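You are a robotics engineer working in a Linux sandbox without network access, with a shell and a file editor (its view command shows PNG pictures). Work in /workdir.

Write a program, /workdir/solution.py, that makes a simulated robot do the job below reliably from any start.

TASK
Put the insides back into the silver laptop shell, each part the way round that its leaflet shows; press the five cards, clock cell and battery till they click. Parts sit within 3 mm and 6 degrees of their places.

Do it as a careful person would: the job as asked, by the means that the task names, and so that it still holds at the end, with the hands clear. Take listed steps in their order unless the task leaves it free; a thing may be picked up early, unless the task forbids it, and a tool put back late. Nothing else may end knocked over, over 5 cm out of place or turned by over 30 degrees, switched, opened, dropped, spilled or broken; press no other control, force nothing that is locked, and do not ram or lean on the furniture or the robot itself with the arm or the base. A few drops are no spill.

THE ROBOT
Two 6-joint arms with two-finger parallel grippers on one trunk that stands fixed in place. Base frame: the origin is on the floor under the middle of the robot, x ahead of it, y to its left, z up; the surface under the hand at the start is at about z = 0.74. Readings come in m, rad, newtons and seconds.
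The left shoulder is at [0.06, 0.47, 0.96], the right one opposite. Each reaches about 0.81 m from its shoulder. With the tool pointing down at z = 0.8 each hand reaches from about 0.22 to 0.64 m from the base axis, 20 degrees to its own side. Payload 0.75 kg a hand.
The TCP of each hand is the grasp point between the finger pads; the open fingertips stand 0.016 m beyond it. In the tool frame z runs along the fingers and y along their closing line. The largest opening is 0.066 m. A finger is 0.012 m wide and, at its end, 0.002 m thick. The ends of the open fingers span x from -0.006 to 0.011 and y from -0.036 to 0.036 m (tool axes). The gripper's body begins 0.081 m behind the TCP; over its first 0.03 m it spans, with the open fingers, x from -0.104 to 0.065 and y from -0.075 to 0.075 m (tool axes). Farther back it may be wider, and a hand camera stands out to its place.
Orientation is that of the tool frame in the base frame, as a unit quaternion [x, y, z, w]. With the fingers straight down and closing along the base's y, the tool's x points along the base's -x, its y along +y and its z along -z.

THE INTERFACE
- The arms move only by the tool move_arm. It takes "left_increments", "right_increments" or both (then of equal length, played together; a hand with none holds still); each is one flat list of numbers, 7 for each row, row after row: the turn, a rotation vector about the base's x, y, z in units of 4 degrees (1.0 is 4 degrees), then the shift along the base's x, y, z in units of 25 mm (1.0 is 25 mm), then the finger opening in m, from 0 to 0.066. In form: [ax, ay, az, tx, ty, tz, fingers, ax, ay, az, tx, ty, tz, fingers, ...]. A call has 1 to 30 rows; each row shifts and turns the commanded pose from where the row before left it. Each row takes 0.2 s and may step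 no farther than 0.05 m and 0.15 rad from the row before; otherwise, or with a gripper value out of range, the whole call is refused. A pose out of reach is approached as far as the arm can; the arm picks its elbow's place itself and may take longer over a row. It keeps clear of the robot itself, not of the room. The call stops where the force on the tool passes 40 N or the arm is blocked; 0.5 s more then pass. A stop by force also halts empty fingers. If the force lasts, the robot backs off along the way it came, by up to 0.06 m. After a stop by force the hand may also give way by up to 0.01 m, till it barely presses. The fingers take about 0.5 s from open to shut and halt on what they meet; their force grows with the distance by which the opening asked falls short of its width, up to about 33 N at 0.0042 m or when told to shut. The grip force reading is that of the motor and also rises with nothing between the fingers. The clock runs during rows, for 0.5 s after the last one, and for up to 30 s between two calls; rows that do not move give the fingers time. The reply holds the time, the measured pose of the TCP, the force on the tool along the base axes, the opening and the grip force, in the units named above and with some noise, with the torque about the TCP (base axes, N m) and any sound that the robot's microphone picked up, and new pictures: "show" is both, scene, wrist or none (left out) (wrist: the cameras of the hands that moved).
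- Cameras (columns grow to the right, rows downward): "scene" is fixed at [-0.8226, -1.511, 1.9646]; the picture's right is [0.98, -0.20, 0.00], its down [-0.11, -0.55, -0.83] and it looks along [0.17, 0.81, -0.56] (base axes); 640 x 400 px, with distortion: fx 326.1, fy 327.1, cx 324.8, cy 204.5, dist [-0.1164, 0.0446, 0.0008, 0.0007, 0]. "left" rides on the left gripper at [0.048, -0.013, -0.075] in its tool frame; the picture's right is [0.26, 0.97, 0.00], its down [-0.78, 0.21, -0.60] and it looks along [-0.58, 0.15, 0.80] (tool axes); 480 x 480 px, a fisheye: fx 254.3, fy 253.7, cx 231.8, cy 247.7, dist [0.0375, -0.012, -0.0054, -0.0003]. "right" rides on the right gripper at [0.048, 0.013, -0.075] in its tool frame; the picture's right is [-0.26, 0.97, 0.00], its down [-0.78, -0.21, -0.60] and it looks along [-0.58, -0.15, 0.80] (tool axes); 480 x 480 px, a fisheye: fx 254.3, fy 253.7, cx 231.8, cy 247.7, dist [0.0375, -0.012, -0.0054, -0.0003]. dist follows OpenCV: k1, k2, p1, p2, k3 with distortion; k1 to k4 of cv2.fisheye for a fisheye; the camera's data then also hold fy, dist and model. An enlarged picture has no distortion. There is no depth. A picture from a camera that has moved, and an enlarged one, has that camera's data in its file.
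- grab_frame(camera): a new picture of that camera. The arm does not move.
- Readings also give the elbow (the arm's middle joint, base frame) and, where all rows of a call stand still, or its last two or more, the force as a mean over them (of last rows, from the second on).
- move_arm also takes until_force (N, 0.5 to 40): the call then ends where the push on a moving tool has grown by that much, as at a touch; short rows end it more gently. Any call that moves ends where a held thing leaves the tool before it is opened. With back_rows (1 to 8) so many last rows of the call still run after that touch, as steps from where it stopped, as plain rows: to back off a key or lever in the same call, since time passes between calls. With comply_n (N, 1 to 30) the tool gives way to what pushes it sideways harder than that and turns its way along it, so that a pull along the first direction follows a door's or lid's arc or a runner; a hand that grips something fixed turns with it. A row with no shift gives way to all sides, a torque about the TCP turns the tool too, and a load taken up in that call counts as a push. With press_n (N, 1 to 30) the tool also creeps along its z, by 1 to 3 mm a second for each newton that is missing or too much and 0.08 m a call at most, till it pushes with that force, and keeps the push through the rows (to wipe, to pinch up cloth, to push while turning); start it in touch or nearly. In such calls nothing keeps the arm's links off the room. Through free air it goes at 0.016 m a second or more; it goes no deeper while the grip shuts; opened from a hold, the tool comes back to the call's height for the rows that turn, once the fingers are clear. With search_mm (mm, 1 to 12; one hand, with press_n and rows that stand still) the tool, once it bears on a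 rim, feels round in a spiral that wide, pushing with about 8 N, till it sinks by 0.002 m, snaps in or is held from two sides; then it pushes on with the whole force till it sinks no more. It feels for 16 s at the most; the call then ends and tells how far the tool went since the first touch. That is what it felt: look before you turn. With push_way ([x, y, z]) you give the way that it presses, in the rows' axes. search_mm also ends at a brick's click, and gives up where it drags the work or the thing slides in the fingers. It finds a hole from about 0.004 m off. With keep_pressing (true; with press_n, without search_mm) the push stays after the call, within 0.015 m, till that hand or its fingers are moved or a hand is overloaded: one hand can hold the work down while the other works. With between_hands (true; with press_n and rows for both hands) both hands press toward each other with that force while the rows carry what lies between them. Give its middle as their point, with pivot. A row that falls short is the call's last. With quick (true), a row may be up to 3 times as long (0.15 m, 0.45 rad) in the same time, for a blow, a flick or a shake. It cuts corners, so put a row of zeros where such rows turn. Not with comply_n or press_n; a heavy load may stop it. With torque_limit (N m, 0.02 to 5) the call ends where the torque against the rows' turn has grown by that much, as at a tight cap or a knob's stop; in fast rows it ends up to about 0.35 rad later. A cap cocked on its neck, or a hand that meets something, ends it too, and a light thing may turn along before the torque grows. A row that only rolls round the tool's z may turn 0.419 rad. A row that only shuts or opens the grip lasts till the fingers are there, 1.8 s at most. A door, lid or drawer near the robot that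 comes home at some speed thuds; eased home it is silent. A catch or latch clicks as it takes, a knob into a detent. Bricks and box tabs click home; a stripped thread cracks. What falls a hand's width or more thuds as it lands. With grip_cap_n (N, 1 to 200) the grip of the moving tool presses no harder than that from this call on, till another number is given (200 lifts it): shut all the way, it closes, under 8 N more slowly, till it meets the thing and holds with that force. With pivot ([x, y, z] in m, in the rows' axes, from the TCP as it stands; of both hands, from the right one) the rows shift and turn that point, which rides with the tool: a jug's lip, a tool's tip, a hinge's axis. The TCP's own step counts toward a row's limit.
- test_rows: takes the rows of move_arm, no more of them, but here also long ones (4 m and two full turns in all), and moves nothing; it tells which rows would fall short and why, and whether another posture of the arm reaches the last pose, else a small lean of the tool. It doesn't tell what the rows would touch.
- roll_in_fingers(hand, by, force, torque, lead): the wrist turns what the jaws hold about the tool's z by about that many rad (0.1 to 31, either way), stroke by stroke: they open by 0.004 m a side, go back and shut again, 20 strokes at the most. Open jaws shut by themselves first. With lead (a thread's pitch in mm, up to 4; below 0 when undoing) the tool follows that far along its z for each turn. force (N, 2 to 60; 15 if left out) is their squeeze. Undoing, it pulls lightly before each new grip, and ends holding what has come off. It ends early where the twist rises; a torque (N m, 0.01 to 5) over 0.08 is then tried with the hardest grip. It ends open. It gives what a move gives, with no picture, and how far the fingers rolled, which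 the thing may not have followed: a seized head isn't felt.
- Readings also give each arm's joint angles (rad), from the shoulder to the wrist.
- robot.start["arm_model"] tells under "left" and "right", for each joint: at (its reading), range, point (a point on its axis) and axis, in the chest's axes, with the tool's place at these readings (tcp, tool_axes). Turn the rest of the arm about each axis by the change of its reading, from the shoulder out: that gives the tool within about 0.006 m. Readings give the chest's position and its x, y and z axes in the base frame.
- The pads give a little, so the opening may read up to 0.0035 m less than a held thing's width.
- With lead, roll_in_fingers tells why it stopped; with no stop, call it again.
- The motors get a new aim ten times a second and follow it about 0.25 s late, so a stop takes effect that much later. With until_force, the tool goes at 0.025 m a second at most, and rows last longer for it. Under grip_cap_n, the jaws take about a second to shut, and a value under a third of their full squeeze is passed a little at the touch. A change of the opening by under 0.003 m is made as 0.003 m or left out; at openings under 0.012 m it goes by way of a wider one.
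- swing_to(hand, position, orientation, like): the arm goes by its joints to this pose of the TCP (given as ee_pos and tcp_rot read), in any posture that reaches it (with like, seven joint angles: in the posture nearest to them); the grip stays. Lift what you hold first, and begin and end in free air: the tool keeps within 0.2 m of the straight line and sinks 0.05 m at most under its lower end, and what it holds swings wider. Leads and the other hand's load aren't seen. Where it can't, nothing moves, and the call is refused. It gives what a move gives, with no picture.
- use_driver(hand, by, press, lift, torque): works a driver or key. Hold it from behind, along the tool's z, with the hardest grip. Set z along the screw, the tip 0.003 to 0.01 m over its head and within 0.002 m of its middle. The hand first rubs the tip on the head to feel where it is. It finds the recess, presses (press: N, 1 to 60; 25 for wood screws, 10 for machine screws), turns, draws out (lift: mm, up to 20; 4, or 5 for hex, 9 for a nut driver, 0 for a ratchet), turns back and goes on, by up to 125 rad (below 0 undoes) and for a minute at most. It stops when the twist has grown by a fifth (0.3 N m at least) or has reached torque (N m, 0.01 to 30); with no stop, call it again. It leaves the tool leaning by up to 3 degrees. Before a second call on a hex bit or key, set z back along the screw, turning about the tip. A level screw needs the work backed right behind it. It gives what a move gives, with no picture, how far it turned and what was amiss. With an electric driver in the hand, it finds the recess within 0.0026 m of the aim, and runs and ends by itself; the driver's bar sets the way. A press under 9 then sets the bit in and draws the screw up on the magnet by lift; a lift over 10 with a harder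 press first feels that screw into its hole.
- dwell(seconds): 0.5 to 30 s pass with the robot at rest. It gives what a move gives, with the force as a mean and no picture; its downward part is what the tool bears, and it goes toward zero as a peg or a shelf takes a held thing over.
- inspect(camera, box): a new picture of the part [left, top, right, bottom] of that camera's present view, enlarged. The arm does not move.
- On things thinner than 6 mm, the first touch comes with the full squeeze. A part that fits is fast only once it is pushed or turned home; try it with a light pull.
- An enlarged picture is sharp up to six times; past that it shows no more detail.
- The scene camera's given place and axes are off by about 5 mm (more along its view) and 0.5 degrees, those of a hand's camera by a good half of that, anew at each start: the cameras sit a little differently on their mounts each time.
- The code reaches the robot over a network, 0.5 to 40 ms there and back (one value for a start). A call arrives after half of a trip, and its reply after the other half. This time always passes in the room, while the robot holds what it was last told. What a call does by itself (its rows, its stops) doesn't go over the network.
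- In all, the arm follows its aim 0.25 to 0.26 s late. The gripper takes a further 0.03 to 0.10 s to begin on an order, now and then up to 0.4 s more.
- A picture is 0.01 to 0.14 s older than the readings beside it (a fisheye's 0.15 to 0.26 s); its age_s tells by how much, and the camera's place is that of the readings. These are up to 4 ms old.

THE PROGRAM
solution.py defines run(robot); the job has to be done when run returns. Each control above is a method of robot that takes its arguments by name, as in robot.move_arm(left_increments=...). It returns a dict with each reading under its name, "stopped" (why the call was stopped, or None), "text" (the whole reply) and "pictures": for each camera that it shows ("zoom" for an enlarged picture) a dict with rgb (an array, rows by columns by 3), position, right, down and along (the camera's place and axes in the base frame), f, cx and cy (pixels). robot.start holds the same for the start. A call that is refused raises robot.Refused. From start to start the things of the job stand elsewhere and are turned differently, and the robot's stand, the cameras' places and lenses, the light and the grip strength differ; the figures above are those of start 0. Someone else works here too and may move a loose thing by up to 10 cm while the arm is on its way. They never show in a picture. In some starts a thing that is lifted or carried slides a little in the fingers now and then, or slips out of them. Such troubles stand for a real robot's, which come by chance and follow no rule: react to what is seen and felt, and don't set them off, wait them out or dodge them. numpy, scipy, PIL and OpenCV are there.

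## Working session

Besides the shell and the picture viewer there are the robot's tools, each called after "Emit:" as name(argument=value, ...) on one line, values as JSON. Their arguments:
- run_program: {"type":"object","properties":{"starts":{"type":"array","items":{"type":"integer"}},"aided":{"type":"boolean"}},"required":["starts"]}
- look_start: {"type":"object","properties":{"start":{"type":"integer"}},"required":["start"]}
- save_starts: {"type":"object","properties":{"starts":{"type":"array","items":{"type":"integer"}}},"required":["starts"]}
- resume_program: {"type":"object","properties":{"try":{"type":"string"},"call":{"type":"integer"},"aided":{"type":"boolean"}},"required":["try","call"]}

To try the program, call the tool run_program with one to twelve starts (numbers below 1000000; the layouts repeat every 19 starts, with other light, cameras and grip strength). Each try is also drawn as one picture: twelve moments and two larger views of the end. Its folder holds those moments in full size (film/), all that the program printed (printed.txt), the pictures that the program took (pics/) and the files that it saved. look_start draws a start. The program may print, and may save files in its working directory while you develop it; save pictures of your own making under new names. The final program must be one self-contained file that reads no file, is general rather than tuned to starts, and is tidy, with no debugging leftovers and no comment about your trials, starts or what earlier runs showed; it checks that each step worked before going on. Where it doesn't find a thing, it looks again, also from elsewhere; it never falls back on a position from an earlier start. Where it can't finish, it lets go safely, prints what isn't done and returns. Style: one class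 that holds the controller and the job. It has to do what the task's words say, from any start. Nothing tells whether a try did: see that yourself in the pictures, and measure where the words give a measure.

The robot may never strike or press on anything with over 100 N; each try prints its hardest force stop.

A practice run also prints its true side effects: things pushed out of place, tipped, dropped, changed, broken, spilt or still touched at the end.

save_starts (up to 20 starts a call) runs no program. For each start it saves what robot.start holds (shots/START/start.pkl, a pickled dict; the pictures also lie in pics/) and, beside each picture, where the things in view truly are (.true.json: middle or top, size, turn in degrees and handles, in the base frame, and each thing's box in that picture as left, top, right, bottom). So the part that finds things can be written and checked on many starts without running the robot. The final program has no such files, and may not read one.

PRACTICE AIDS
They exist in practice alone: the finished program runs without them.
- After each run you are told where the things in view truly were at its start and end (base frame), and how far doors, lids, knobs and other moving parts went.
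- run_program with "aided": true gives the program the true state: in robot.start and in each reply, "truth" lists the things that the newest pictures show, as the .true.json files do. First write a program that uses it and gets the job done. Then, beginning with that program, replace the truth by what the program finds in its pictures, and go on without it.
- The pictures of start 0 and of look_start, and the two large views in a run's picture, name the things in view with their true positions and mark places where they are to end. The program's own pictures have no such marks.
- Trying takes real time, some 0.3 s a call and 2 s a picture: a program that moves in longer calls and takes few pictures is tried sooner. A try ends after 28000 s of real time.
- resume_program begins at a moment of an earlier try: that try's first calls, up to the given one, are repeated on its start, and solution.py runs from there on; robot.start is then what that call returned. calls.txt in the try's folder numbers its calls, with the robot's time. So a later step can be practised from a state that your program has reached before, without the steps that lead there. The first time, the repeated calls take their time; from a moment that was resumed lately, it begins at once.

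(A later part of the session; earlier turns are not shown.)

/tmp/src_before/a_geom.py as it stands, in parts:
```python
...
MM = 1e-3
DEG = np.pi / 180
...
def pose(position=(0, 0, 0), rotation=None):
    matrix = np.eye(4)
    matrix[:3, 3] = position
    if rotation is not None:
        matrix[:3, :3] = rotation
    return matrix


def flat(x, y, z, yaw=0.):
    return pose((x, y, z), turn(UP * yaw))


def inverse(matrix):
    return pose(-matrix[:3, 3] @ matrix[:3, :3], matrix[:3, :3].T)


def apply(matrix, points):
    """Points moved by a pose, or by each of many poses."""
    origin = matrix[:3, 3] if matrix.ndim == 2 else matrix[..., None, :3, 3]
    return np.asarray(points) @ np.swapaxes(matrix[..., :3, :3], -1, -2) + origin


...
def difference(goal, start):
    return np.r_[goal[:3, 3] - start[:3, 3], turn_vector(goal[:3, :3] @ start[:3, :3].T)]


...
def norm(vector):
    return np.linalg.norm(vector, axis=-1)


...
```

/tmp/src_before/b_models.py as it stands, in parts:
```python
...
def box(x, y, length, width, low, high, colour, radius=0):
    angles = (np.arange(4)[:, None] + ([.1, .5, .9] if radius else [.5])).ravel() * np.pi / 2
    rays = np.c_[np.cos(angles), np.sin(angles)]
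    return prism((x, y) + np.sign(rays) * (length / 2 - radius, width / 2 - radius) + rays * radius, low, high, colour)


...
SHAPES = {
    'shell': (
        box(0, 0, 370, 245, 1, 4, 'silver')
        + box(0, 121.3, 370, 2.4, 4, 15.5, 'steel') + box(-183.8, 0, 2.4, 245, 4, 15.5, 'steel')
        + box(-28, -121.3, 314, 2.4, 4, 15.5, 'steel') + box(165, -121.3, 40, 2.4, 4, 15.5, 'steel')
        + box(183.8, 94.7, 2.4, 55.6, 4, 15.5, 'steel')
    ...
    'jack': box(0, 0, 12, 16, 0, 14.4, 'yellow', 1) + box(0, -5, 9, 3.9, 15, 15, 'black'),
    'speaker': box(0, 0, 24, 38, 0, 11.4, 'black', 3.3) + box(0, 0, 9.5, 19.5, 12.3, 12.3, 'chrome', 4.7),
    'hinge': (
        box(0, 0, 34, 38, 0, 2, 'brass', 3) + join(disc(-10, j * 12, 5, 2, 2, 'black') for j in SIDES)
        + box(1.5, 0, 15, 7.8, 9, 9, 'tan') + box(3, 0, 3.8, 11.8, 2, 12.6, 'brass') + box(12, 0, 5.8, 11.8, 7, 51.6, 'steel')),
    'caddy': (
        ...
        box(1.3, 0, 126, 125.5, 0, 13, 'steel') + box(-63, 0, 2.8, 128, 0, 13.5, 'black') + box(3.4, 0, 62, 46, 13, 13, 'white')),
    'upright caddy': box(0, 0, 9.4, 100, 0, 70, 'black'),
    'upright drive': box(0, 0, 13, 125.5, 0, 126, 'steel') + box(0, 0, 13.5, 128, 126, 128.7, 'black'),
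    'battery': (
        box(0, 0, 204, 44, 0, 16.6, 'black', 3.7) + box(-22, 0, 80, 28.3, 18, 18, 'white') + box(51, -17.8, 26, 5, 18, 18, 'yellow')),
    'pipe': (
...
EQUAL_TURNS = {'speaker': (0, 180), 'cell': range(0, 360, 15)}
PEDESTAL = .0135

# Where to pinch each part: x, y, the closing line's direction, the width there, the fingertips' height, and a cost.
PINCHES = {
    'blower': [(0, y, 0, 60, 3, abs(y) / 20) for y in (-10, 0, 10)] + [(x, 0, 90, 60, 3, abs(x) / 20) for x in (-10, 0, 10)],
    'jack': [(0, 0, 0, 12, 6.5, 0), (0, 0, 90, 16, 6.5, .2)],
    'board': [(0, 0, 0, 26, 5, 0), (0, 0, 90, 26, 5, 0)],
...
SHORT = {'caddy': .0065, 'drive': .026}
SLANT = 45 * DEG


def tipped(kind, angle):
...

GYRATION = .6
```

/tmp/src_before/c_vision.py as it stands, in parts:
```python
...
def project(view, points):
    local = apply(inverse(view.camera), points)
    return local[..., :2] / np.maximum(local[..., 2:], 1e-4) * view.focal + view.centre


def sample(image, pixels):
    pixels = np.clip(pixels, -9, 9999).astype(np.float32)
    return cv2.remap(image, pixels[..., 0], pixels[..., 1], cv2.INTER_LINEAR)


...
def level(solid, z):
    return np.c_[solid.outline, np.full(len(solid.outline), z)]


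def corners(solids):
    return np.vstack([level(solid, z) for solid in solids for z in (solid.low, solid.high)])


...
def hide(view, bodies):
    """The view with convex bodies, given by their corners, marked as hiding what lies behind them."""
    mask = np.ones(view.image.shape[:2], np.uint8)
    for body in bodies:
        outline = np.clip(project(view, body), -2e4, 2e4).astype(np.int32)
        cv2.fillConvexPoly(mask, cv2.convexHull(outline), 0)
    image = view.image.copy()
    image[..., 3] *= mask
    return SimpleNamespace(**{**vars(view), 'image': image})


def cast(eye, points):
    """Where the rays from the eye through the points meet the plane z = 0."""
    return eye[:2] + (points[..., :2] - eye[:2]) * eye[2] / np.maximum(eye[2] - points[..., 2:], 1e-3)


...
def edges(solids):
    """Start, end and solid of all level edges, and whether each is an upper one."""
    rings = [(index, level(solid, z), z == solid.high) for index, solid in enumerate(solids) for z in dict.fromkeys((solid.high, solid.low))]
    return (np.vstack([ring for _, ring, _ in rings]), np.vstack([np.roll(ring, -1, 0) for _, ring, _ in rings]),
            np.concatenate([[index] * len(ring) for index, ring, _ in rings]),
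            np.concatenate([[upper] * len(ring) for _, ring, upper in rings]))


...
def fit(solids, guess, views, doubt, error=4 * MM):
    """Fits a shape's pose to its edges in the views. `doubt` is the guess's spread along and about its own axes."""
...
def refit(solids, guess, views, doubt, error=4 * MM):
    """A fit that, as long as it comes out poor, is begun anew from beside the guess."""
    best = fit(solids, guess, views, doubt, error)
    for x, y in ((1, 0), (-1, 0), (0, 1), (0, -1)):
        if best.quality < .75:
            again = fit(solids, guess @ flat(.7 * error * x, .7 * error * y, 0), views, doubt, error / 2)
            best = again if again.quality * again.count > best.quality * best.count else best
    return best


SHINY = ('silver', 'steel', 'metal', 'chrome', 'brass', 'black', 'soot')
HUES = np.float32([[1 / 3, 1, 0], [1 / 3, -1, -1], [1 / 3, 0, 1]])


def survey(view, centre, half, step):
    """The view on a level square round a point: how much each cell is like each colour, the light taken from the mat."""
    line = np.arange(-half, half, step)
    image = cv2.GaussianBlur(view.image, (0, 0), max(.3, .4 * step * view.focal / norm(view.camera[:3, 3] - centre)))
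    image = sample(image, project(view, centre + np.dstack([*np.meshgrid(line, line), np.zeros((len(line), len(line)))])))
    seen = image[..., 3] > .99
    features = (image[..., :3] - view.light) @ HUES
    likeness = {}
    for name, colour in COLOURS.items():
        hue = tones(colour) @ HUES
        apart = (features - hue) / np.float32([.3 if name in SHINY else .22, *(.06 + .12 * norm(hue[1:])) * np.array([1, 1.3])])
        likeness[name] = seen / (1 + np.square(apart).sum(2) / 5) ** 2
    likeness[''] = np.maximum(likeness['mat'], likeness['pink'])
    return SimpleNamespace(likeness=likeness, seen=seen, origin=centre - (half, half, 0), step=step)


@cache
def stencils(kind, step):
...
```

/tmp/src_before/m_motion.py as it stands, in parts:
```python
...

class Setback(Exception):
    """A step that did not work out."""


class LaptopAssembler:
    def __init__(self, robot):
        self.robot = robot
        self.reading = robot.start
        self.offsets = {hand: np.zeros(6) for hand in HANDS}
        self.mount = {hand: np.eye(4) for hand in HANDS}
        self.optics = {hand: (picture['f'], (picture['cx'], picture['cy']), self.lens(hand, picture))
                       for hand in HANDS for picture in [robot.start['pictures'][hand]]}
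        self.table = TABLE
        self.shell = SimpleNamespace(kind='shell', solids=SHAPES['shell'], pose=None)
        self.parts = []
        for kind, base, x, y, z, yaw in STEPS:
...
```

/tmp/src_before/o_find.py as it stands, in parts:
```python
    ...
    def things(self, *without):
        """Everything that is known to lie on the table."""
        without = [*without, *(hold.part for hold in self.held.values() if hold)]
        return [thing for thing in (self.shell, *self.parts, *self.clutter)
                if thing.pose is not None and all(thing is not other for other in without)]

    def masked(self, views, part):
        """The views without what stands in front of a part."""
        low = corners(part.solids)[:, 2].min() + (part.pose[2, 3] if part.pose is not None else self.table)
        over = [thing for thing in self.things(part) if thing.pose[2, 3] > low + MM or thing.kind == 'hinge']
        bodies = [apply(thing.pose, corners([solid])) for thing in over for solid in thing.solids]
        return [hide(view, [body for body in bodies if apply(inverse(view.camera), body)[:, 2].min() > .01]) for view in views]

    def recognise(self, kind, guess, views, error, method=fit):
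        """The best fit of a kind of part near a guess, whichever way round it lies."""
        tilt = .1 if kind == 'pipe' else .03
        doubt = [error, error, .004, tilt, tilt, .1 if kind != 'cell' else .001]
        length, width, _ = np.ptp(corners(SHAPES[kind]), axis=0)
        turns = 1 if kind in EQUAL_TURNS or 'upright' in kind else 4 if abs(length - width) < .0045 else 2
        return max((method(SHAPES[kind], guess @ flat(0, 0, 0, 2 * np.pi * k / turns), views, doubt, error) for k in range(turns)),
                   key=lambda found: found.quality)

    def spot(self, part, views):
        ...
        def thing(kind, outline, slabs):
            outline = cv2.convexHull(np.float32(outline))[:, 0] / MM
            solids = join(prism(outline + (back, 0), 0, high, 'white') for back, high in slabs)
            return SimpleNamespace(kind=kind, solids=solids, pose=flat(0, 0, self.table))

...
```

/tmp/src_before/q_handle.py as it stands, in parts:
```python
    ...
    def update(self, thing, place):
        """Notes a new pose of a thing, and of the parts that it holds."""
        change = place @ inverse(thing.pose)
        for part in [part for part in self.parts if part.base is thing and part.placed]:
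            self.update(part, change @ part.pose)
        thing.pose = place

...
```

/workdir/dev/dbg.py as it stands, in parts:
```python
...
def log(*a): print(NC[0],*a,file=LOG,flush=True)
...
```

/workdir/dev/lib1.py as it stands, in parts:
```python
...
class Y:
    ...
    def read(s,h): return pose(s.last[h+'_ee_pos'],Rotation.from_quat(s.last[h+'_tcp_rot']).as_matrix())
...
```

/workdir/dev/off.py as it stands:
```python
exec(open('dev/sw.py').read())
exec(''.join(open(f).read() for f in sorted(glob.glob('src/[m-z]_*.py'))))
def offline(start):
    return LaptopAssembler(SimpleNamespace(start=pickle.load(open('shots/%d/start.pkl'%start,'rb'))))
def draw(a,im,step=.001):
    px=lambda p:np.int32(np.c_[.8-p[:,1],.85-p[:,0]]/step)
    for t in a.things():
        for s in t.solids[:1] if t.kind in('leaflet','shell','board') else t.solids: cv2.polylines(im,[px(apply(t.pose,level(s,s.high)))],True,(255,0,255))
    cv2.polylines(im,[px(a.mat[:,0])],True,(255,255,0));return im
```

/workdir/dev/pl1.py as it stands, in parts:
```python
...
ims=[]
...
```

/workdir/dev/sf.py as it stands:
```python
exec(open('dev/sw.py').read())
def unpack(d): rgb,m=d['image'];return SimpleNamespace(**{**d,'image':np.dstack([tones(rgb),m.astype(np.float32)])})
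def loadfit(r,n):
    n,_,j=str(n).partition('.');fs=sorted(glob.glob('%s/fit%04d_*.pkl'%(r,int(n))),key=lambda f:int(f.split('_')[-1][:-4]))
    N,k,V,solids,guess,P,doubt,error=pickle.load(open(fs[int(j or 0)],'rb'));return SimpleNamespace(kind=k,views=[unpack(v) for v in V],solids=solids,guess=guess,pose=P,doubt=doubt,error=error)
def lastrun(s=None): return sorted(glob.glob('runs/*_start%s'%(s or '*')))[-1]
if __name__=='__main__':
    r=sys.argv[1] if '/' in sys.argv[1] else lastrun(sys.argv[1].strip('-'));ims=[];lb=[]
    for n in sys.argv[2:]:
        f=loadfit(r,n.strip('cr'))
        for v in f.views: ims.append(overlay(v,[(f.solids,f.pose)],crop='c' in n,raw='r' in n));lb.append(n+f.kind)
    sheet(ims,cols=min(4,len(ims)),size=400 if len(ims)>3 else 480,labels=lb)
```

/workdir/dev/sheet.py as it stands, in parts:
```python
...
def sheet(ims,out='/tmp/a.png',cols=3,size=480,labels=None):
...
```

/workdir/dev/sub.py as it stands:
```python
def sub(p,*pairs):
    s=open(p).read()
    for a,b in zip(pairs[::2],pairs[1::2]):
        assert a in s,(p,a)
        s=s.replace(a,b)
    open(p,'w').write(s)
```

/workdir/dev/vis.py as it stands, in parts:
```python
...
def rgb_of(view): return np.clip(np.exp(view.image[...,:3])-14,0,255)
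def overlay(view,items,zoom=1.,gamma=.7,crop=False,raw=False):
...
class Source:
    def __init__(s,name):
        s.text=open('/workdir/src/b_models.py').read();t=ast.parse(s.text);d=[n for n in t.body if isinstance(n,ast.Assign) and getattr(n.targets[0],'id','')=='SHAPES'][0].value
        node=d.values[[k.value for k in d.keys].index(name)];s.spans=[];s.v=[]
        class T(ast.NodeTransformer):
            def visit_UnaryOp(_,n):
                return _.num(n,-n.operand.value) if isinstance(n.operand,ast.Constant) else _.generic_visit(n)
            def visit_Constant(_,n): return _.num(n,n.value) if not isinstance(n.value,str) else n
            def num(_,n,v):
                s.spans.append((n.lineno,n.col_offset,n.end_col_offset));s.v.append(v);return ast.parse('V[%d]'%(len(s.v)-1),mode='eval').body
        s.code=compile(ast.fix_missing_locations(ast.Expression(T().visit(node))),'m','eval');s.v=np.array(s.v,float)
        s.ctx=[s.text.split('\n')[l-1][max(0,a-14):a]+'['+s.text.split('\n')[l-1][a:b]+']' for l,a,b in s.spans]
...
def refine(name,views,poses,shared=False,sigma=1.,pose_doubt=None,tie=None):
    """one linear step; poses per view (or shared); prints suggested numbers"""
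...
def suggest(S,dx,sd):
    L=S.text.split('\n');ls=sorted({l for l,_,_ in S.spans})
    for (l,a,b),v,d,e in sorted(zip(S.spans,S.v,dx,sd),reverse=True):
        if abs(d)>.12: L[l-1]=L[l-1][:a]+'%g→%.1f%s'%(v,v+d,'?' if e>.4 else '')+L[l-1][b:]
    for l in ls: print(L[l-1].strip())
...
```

```bash
cd /workdir; cat > /tmp/e.py <<'E'
exec(open('dev/sub.py').read())
sub('src/b_models.py',
"""    'upright caddy': box(0, 0, 9.4, 100, 0, 70, 'black'),
""","""    'upright caddy': box(-.3, 0, 8.8, 100, 0, 70, 'black') + box(4.4, -2, .6, 95.2, .5, 69.5, 'chrome'),
""",
"""PEDESTAL = .0135
""","""PEDESTAL = .0135

# The two hinges differ only in the mottling of their plates: this is the right one's less the left one's, along one side, 2 mm a cell.
MOTTLING = np.array([[int(digit) - 4 for digit in row] for row in (
    '344344346434445', '223344357643456', '654465324653335', '555564113653213', '235455125564334')])
""",
"""SLANT = 45 * DEG
""","""SLANT = 45 * DEG
GYRATION = .6
""",
"""

GYRATION = .6
""","")
s=open('src/b_models.py').read().rstrip()+'\n';open('src/b_models.py','w').write(s)
sub('src/c_vision.py',
"""    for body in bodies:
        outline = np.clip(project(view, body), -2e4, 2e4).astype(np.int32)
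        cv2.fillConvexPoly(mask, cv2.convexHull(outline), 0)
""","""    for body in bodies:
        depth = apply(inverse(view.camera), body)[:, 2:] - .015
        ahead = depth[:, 0] > 0
        if ahead.any():
            cuts = body[ahead, None] + (body[~ahead] - body[ahead, None]) * depth[ahead, None] / (depth[ahead, None] - depth[~ahead])
            outline = project(view, np.vstack([body[ahead], cuts.reshape(-1, 3)]))
            cv2.fillConvexPoly(mask, cv2.convexHull(np.int32(np.clip(outline, -3e4, 3e4))), 0)
""",
"""    best = fit(solids, guess, views, doubt, error)
    for x, y in ((1, 0), (-1, 0), (0, 1), (0, -1)):
        if best.quality < .75:
            again = fit(solids, guess @ flat(.7 * error * x, .7 * error * y, 0), views, doubt, error / 2)
            best = again if again.quality * again.count > best.quality * best.count else best
    return best
""","""    best = fit(solids, guess, views, doubt, error)
    score = 1.2 * best.quality * best.count
    for x, y in ((1, 0), (-1, 0), (0, 1), (0, -1)):
        if best.quality < .75:
            again = fit(solids, guess @ flat(.7 * error * x, .7 * error * y, 0), views, doubt, error / 2)
            if again.quality * again.count > score:
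                best, score = again, again.quality * again.count
    return best


def doubts(kind, shift, height, tilt, yaw):
    \"\"\"The spread of a guess. The round cell shows no turn, and a plate on edge shows little of its height and tilt.\"\"\"
    if 'upright' in kind:
        shift, height, tilt = shift + .002, height / 5, tilt / 5
    return [shift, shift, height, tilt, tilt, .001 if kind == 'cell' else yaw]


def handedness(view, place):
    \"\"\"How much more a hinge looks like the right one than like the left one, in standard deviations.\"\"\"
    x, y = MM * np.array(np.meshgrid(np.arange(-15, 16), np.arange(-17, 18)))
    image = hide(view, [apply(place, corners([solid])) for solid in SHAPES['hinge'][1:]]).image
    image = cv2.GaussianBlur(image, (0, 0), .4 * MM * view.focal / norm(view.camera[:3, 3] - place[:3, 3]))
    image = sample(image, project(view, apply(place, np.dstack([x, y, 0 * x + .002]))))
    seen = cv2.erode(np.float32(image[..., 3] > .99), np.ones((3, 3)))
    fine, coarse = (cv2.GaussianBlur(image[..., 1] * seen, (0, 0), size) / (cv2.GaussianBlur(seen, (0, 0), size) + 1e-6)
                    for size in (.7, 2.5))
    pattern = np.vstack([-MOTTLING[::-1, ::-1], np.zeros((7, 15)), MOTTLING]) * seen[1::2, 1::2]
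    return (np.tanh((fine - coarse) / .015)[1::2, 1::2] * pattern).sum() / (np.linalg.norm(pattern) + 1e-6)
""")
sub('src/m_motion.py',
'''class Setback(Exception):
    """A step that did not work out."""


''','',
'''class LaptopAssembler:
''','''class LaptopAssembler:
    """Puts the parts back into the laptop. A step that does not work out raises a RuntimeError and is tried anew."""

''')
sub('src/o_find.py',
"""        \"\"\"The views without what stands in front of a part.\"\"\"
        low = corners(part.solids)[:, 2].min() + (part.pose[2, 3] if part.pose is not None else self.table)
        over = [thing for thing in self.things(part) if thing.pose[2, 3] > low + MM or thing.kind == 'hinge']
        bodies = [apply(thing.pose, corners([solid])) for thing in over for solid in thing.solids]
        return [hide(view, [body for body in bodies if apply(inverse(view.camera), body)[:, 2].min() > .01]) for view in views]
""","""        \"\"\"The views without what stands in front of a part, and without the brackets that could be taken for its edges.\"\"\"
        low = corners(part.solids)[:, 2].min() + part.pose[2, 3]
        bodies = [apply(thing.pose, corners([solid])) for thing in self.things(part) for solid in thing.solids
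                  if thing.pose[2, 3] > low + MM or thing.kind == 'hinge'
                  or thing is self.shell and solid.colour == part.solids[0].colour]
        return [hide(view, bodies) for view in views]
""",
"""        tilt = .1 if kind == 'pipe' else .03
        doubt = [error, error, .004, tilt, tilt, .1 if kind != 'cell' else .001]
""","""        doubt = doubts(kind, error, .004, .1 if kind == 'pipe' else .03, .1)
""",
"""        return max((method(SHAPES[kind], guess @ flat(0, 0, 0, 2 * np.pi * k / turns), views, doubt, error) for k in range(turns)),
                   key=lambda found: found.quality)
""","""        fits = [method(SHAPES[kind], guess @ flat(0, 0, 0, 2 * np.pi * k / turns), views, doubt, error) for k in range(turns)]
        return max(fits, key=lambda found: found.quality + .02 * (found is fits[0]))
""")
E
python3 /tmp/e.py; sed -i 's/Setback/RuntimeError/g' src/*.py dev/dbg.py dev/p1.py dev/pl1.py; cat > /tmp/t.py <<'E'
exec(open('dev/off.py').read());exec(open('dev/sf.py').read().split("if __name__")[0].split('\n',1)[1])
a=offline(3);d,n=pickle.load(open('runs/046_start3/state1333.pkl','rb'));vars(a).update(d)
for p in a.parts:p.solids=SHAPES[p.kind]
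p=a.parts[17];ims=[]
for n in ('1333.1',1338,1354,1365):
    f=loadfit('runs/046_start3',n);V=a.masked(f.views,p)
    for g in (f.guess,p.base.pose@p.home):
        r=refit(p.solids,g,V,[.003]*3+[.08]*3,.005);print(n,'%.2f'%r.quality,r.count,difference(inverse(p.base.pose@p.home)@r.pose,np.eye(4))*([1e3]*3+[57.3]*3))
    ims.append(overlay(V[0],[(p.solids,r.pose)],zoom=1.5))
sheet(ims[:2],cols=2,size=720)
E
python3 /tmp/t.py
```

```text
1333.1 1.00 241 [-1.59  1.23  7.76  0.73  1.03  0.23]
1333.1 0.97 233 [-1.34  1.24  6.31  0.78  1.24  0.46]
1338 0.95 162 [-2.62  0.73  7.52  0.4   3.08  0.41]
1338 0.94 149 [-2.15  0.38  5.81 -0.44  2.37  0.58]
1354 0.94 155 [-3.08  0.29  9.11  1.01  3.26  0.47]
1354 0.89 137 [-2.66 -0.03  6.15  0.05  2.28  0.65]
1365 0.94 161 [-2.57  0.44  8.36  1.13  3.23  0.45]
1365 0.91 143 [-2.28  0.02  6.1   0.06  2.37  0.68]
```

View /tmp/a.png

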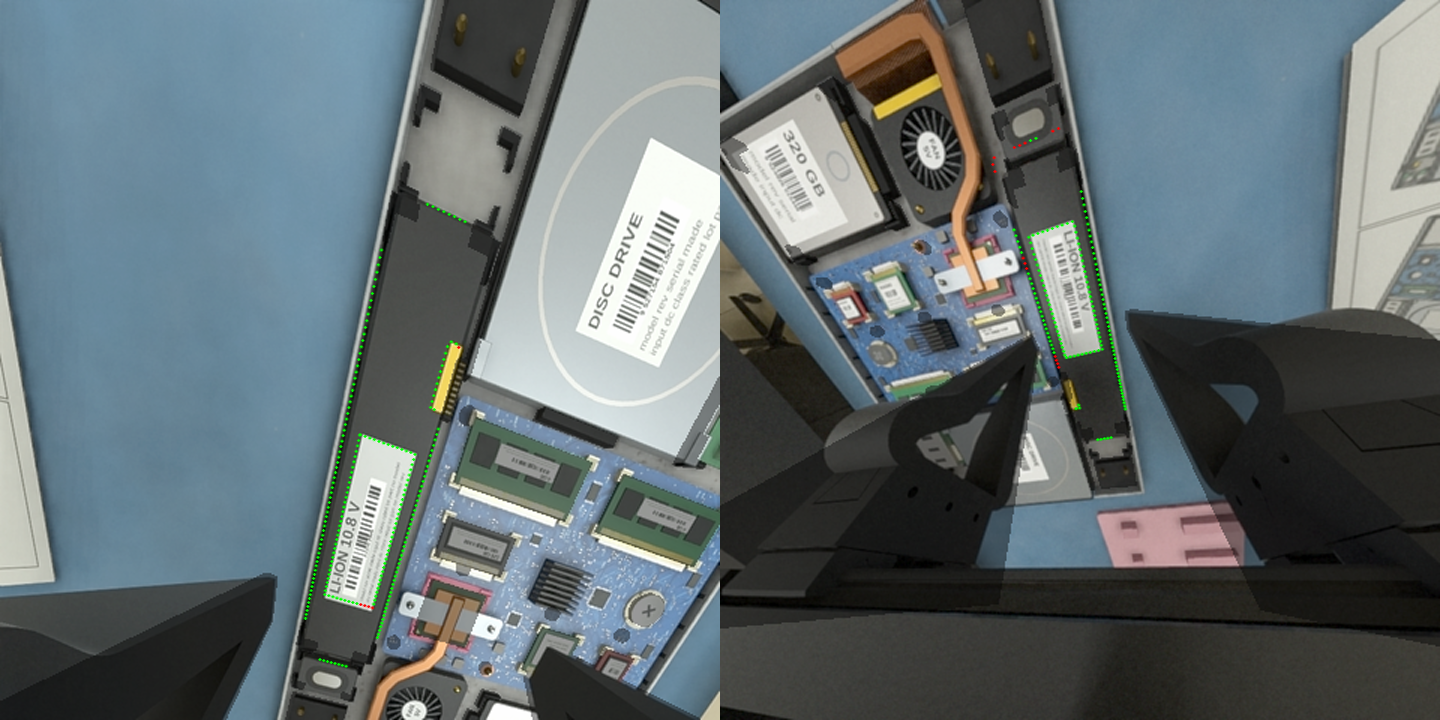

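```bash
cd /workdir; ls runs/046_start3 | grep -v -E '^fit|^state'; tail -5 runs/046_start3/printed.txt | cut -c1-600; cat > /tmp/t.py <<'E'
exec(open('dev/off.py').read());exec(open('dev/sf.py').read().split("if __name__")[0].split('\n',1)[1])
a=offline(3);d,n=pickle.load(open('runs/046_start3/state1333.pkl','rb'));vars(a).update(d)
for p in a.parts:p.solids=SHAPES[p.kind]
p=a.parts[17];ims=[]
for n,g in (('1333.1',p.base.pose@p.home@flat(0,0,.001)),(1300,None)):
    f=loadfit('runs/046_start3',n);g=f.pose if g is None else g;v=f.views[0];print(v.focal,apply(inverse(g),v.camera[:3,3]))
    X,Y=np.meshgrid(np.arange(-.12,.12,.00016),np.arange(.035,-.035,-.00016));im=np.uint8(255*(rgb_of(SimpleNamespace(image=sample(v.image,project(v,apply(g,np.dstack([X,Y,0*X+.018]))))))/255)**.6).copy()
    for s in p.solids: cv2.polylines(im,[np.int32((s.outline*(1,-1)+(.12,.035))/.00016)],True,(255,0,0))
    ims.append(im)
cv2.imwrite('/tmp/a.png',np.vstack(ims)[...,::-1])
E
python3 /tmp/t.py
```

```text
calls.txt
film
film.png
log.txt
pics
printed.txt
solution.py
t=2390 NOT DONE: [('speaker', 'the shell is not where it was'), ('battery', 'the fingers missed it')]
277.1 [0.   0.01 0.26]
111.9 [-0.02  0.02  0.14]
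```

View /tmp/a.png

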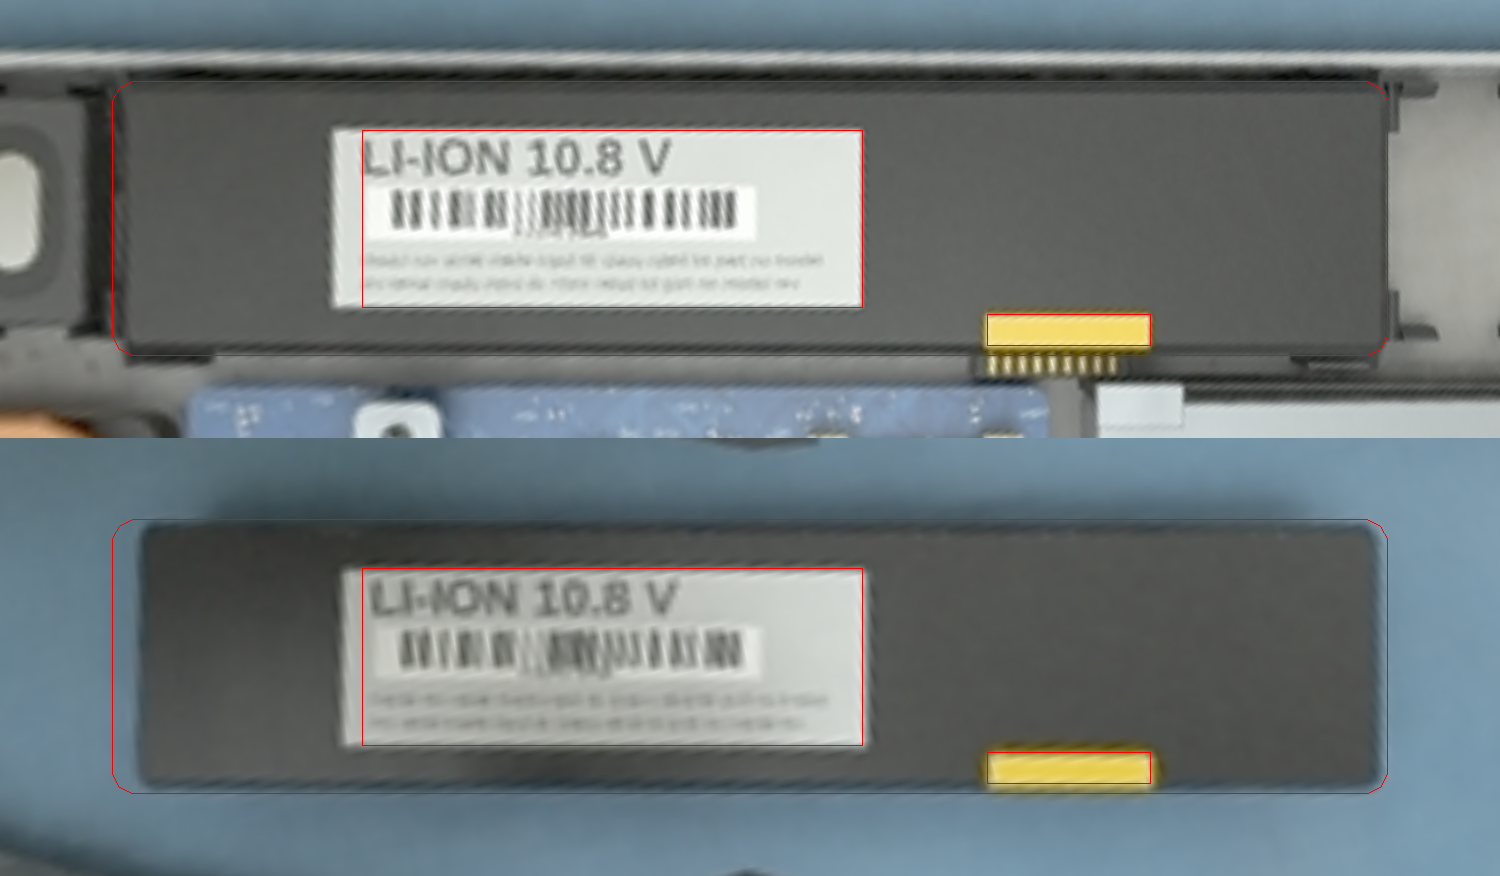

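```bash
cd /workdir; sed -i "s/box(-22, 0, 80, 28.3, 18, 18, 'white')/box(-24.3, 0, 84.6, 28.3, 18, 18, 'white')/" src/b_models.py; cat > dev/rf.py <<'E'
# python3 dev/rf.py kind runs... : refine a model on all logged fits of that kind
exec(open('dev/sf.py').read().split("if __name__")[0])
kind=sys.argv[1];F=[]
for r in sys.argv[2:]:
    seen=set()
    for l in open(r+'/log.txt'):
        w=l.split()
        if w[1:2]==['fit'] and l.split('fit ')[1].startswith(kind+' q') and w[0] not in seen:
            seen.add(w[0])
            for j in range(8):
                f=loadfit(r,'%s.%d'%(w[0],j))
                if f.kind==kind: F.append(f);break
R=[refit(SHAPES[kind],f.guess,f.views,f.doubt,f.error) for f in F];print([(round(r.quality,2),round(r.pose[2,3]*1e3-740,1)) for r in R])
k=[i for i,r in enumerate(R) if r.quality>.6]
suggest(*refine(kind,[F[i].views[0] for i in k],[R[i].pose for i in k],sigma=2.)[:3])
E
python3 dev/rf.py battery runs/046_start3 runs/038_start3 | sed 's/np.float64//g'; for k in speaker jack port reader caddy drive pipe blower hinge; do echo $k; python3 dev/rf.py $k runs/046_start3 runs/045_start* runs/038_start3 2>&1 | sed 's/np.float64//g' | tail -n +2; done
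```

```text
[((1.0), (0.8)), ((0.92), (7.4)), ((0.8), (32.1)), ((0.85), (12.3)), ((0.79), (15.3)), ((0.81), (16.4)), ((0.8), (16.3)), ((1.0), (0.8)), ((1.0), (0.5)), ((0.92), (7.8)), ((0.97), (0.6)), ((1.0), (-0.0)), ((0.98), (17.7)), ((0.96), (1.3)), ((1.0), (-0.1)), ((0.98), (18.1))]
box(0→0.2?, 0→0.2?, 204, 44→44.7, 0, 16.6→15.9?, 'black', 3.7→4.4?) + box(-24.3→-24.2?, 0, 84.6→84.3?, 28.3→28.2, 18, 18→18.4?, 'white') + box(51→50.6?, -17.8→-18.0?, 26, 5→5.3, 18, 18→18.2?, 'yellow')),
speaker
'speaker': box(0, 0, 24, 38, 0, 11.4, 'black', 3.3→3.0) + box(0, 0, 9.5→9.0, 19.5→19.0, 12.3, 12.3→12.5?, 'chrome', 4.7→4.3),
jack
'jack': box(0, 0, 12→12.2, 16→16.8, 0→1.8?, 14.4→13.1?, 'yellow', 1→1.2) + box(0, -5, 9→8.9, 3.9, 15, 15, 'black'),
port
box(0, 0, 26, 42→42.4?, 0→-0.4?, 1.4→1.1?, 'green') + box(-9, 0, 4, 16, 1.4, 4.2, 'cream')
+ join(box(5, j * 10, 15, 14, 1.4→2.2?, 8→8.1?, 'chrome') for j in SIDES)),
reader
box(0, 0→0.1?, 60, 42→41.6?, 0→-0.3?, 1.4→1.1?, 'green') + box(0, -4, 53.8→53.9?, 32.8→33.1, 1.4→2.5?, 8→7.8?, 'chrome') + box(12, 16.8, 22, 4.8, 1.4→1.3?, 4.4→4.0?, 'cream')
+ join(box(x, -4, 4.8, 13.8→13.7, 8, 8→8.3?, 'black') for x in (-16, 0, 16))),
caddy
box(0→0.8?, 0→0.9?, 70→70.5?, 100→100.5?, 0, 9→9.6?, 'black') + box(0→-0.2?, -2→-2.2?, 69→68.7?, 95.2→94.9?, 9.4, 9.4→9.1?, 'chrome') + box(0, 48→47.7?, 36→35.8?, 3.2→3.8?, 9, 9→8.9?, 'gold')
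+ disc(0→-0.2?, 31→30.8?, 15.7→15.6?, 9.4, 9.4, 'grey') + disc(0→-0.2?, 31→30.8?, 12.8, 9.4, 9.4, 'chrome') + box(0, -12, 56, 58, 9.4, 9.4, 'white')),
drive
box(1.3, 0, 126→125.9?, 125.5, 0, 13, 'steel') + box(-63, 0, 2.8→2.6, 128→128.1?, 0, 13.5, 'black') + box(3.4, 0, 62→62.2?, 46, 13, 13→13.2?, 'white')),
pipe
box(-59→-58.8?, -1→-0.8?, 15→15.2?, 60→58.8?, 0→-0.2?, 11.5→10.9?, 'copper') + box(56→56.4?, 0, 28→27.6?, 28→28.1?, 7.5→7.7?, 10.5→10.9?, 'copper') + box(56→56.3?, 0, 13.7, 66→66.1?, 10.5, 11.8, 'steel')
+ join(disc(56→56.3?, j * 27→27.3, 4.4→4.6, 11.8, 11.8→11.7?, 'black') for j in SIDES)
+ join(bar(start, end, 7.7→7.4, 11.5→11.1?, 14.2, 'copper') for start, end in pairwise(
((-59, -30.4→-30.1?), (-59→-58.1?, 20.8→20.1?), (-51→-50.6?, 28→27.1?), (-0.6→-1.0?, 28→27.7?), (9.1→9.4?, 21.3→21.8?), (23.1→22.0?, 4.1→4.8?), (34→32.9?, 0→-0.3?), (69→68.8?, 0→0.3?))))),
blower
box(0, 0, 60, 60, 0, 10, 'black', 5→5.1) + disc(-2, 0, 17.3, 10, 10→9.9?, 'white') + box(-27, 0, 5, 50.4→50.0?, 10, 10→10.2?, 'yellow')),
hinge
box(0, 0, 34→33.8, 38→37.8, 0, 2→2.5?, 'brass', 3) + join(disc(-10, j * 12, 5, 2, 2→2.7?, 'black') for j in SIDES)
+ box(1.5, 0, 15, 7.8→7.5, 9, 9→9.8?, 'tan') + box(3, 0, 3.8→3.6, 11.8→11.6, 2→0.8?, 12.6→12.8?, 'brass') + box(12, 0→0.1, 5.8→5.0, 11.8→11.0, 7→5.1?, 51.6→52.2?, 'steel')),
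```

```bash
cd /workdir; sed -i "s/box(-24.3, 0, 84.6, 28.3, 18, 18, 'white') + box(51, -17.8, 26, 5, 18, 18, 'yellow')/box(-24.2, 0, 84.3, 28.2, 18, 18, 'white') + box(50.8, -18, 26, 5.2, 18, 18, 'yellow')/; s/box(0, 0, 204, 44, 0, 16.6, 'black', 3.7)/box(0, 0, 204, 44.3, 0, 16, 'black', 4)/; s/box(0, 0, 9.5, 19.5, 12.3, 12.3, 'chrome', 4.7)/box(0, 0, 9.1, 19.1, 12.3, 12.3, 'chrome', 4.4)/; s/box(12, 0, 5.8, 11.8, 7, 51.6, 'steel')/box(12, 0, 5.3, 11.3, 6, 51.9, 'steel')/" src/b_models.py; cat > dev/ro.py <<'E'
exec(open('dev/sf.py').read().split("if __name__")[0])
r=sys.argv[1];ims=[];lb=[];L=open(r+'/log.txt').read().split('\n');got=set()
for i,l in enumerate(L):
    w=l.split()
    if w[1:3]==['inspect',*w[2:3]] and w[2] not in got and len(w)>3:
        got.add(w[2]);f=loadfit(r,w[0]+'.1');k=w[2];p=refit(SHAPES[k],f.pose,f.views,f.doubt,.002).pose;v=f.views[0];h=np.abs(corners(SHAPES[k])[:,:2]).max()*1.15;st=2*h/400
        z=max(s.high for s in SHAPES[k]) if k not in('hinge','board') else SHAPES[k][0].high
        X,Y=np.meshgrid(np.arange(-h,h,st),np.arange(h,-h,-st));im=np.uint8(255*(rgb_of(SimpleNamespace(image=sample(v.image,project(v,apply(p,np.dstack([X,Y,0*X+z]))))))/255)**.6).copy()
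        eye=apply(inverse(p@flat(0,0,z)),v.camera[:3,3])
        for s in SHAPES[k]: cv2.polylines(im,[np.int32((cast(eye,level(s,s.high-z))*(1,-1)+h)/st*8)],True,(255,0,0),1,cv2.LINE_AA,3)
        ims.append(im);lb.append(k)
sheet(ims,cols=6,size=330,labels=lb)
E
python3 dev/ro.py runs/046_start3
```

```text
(no output)
```

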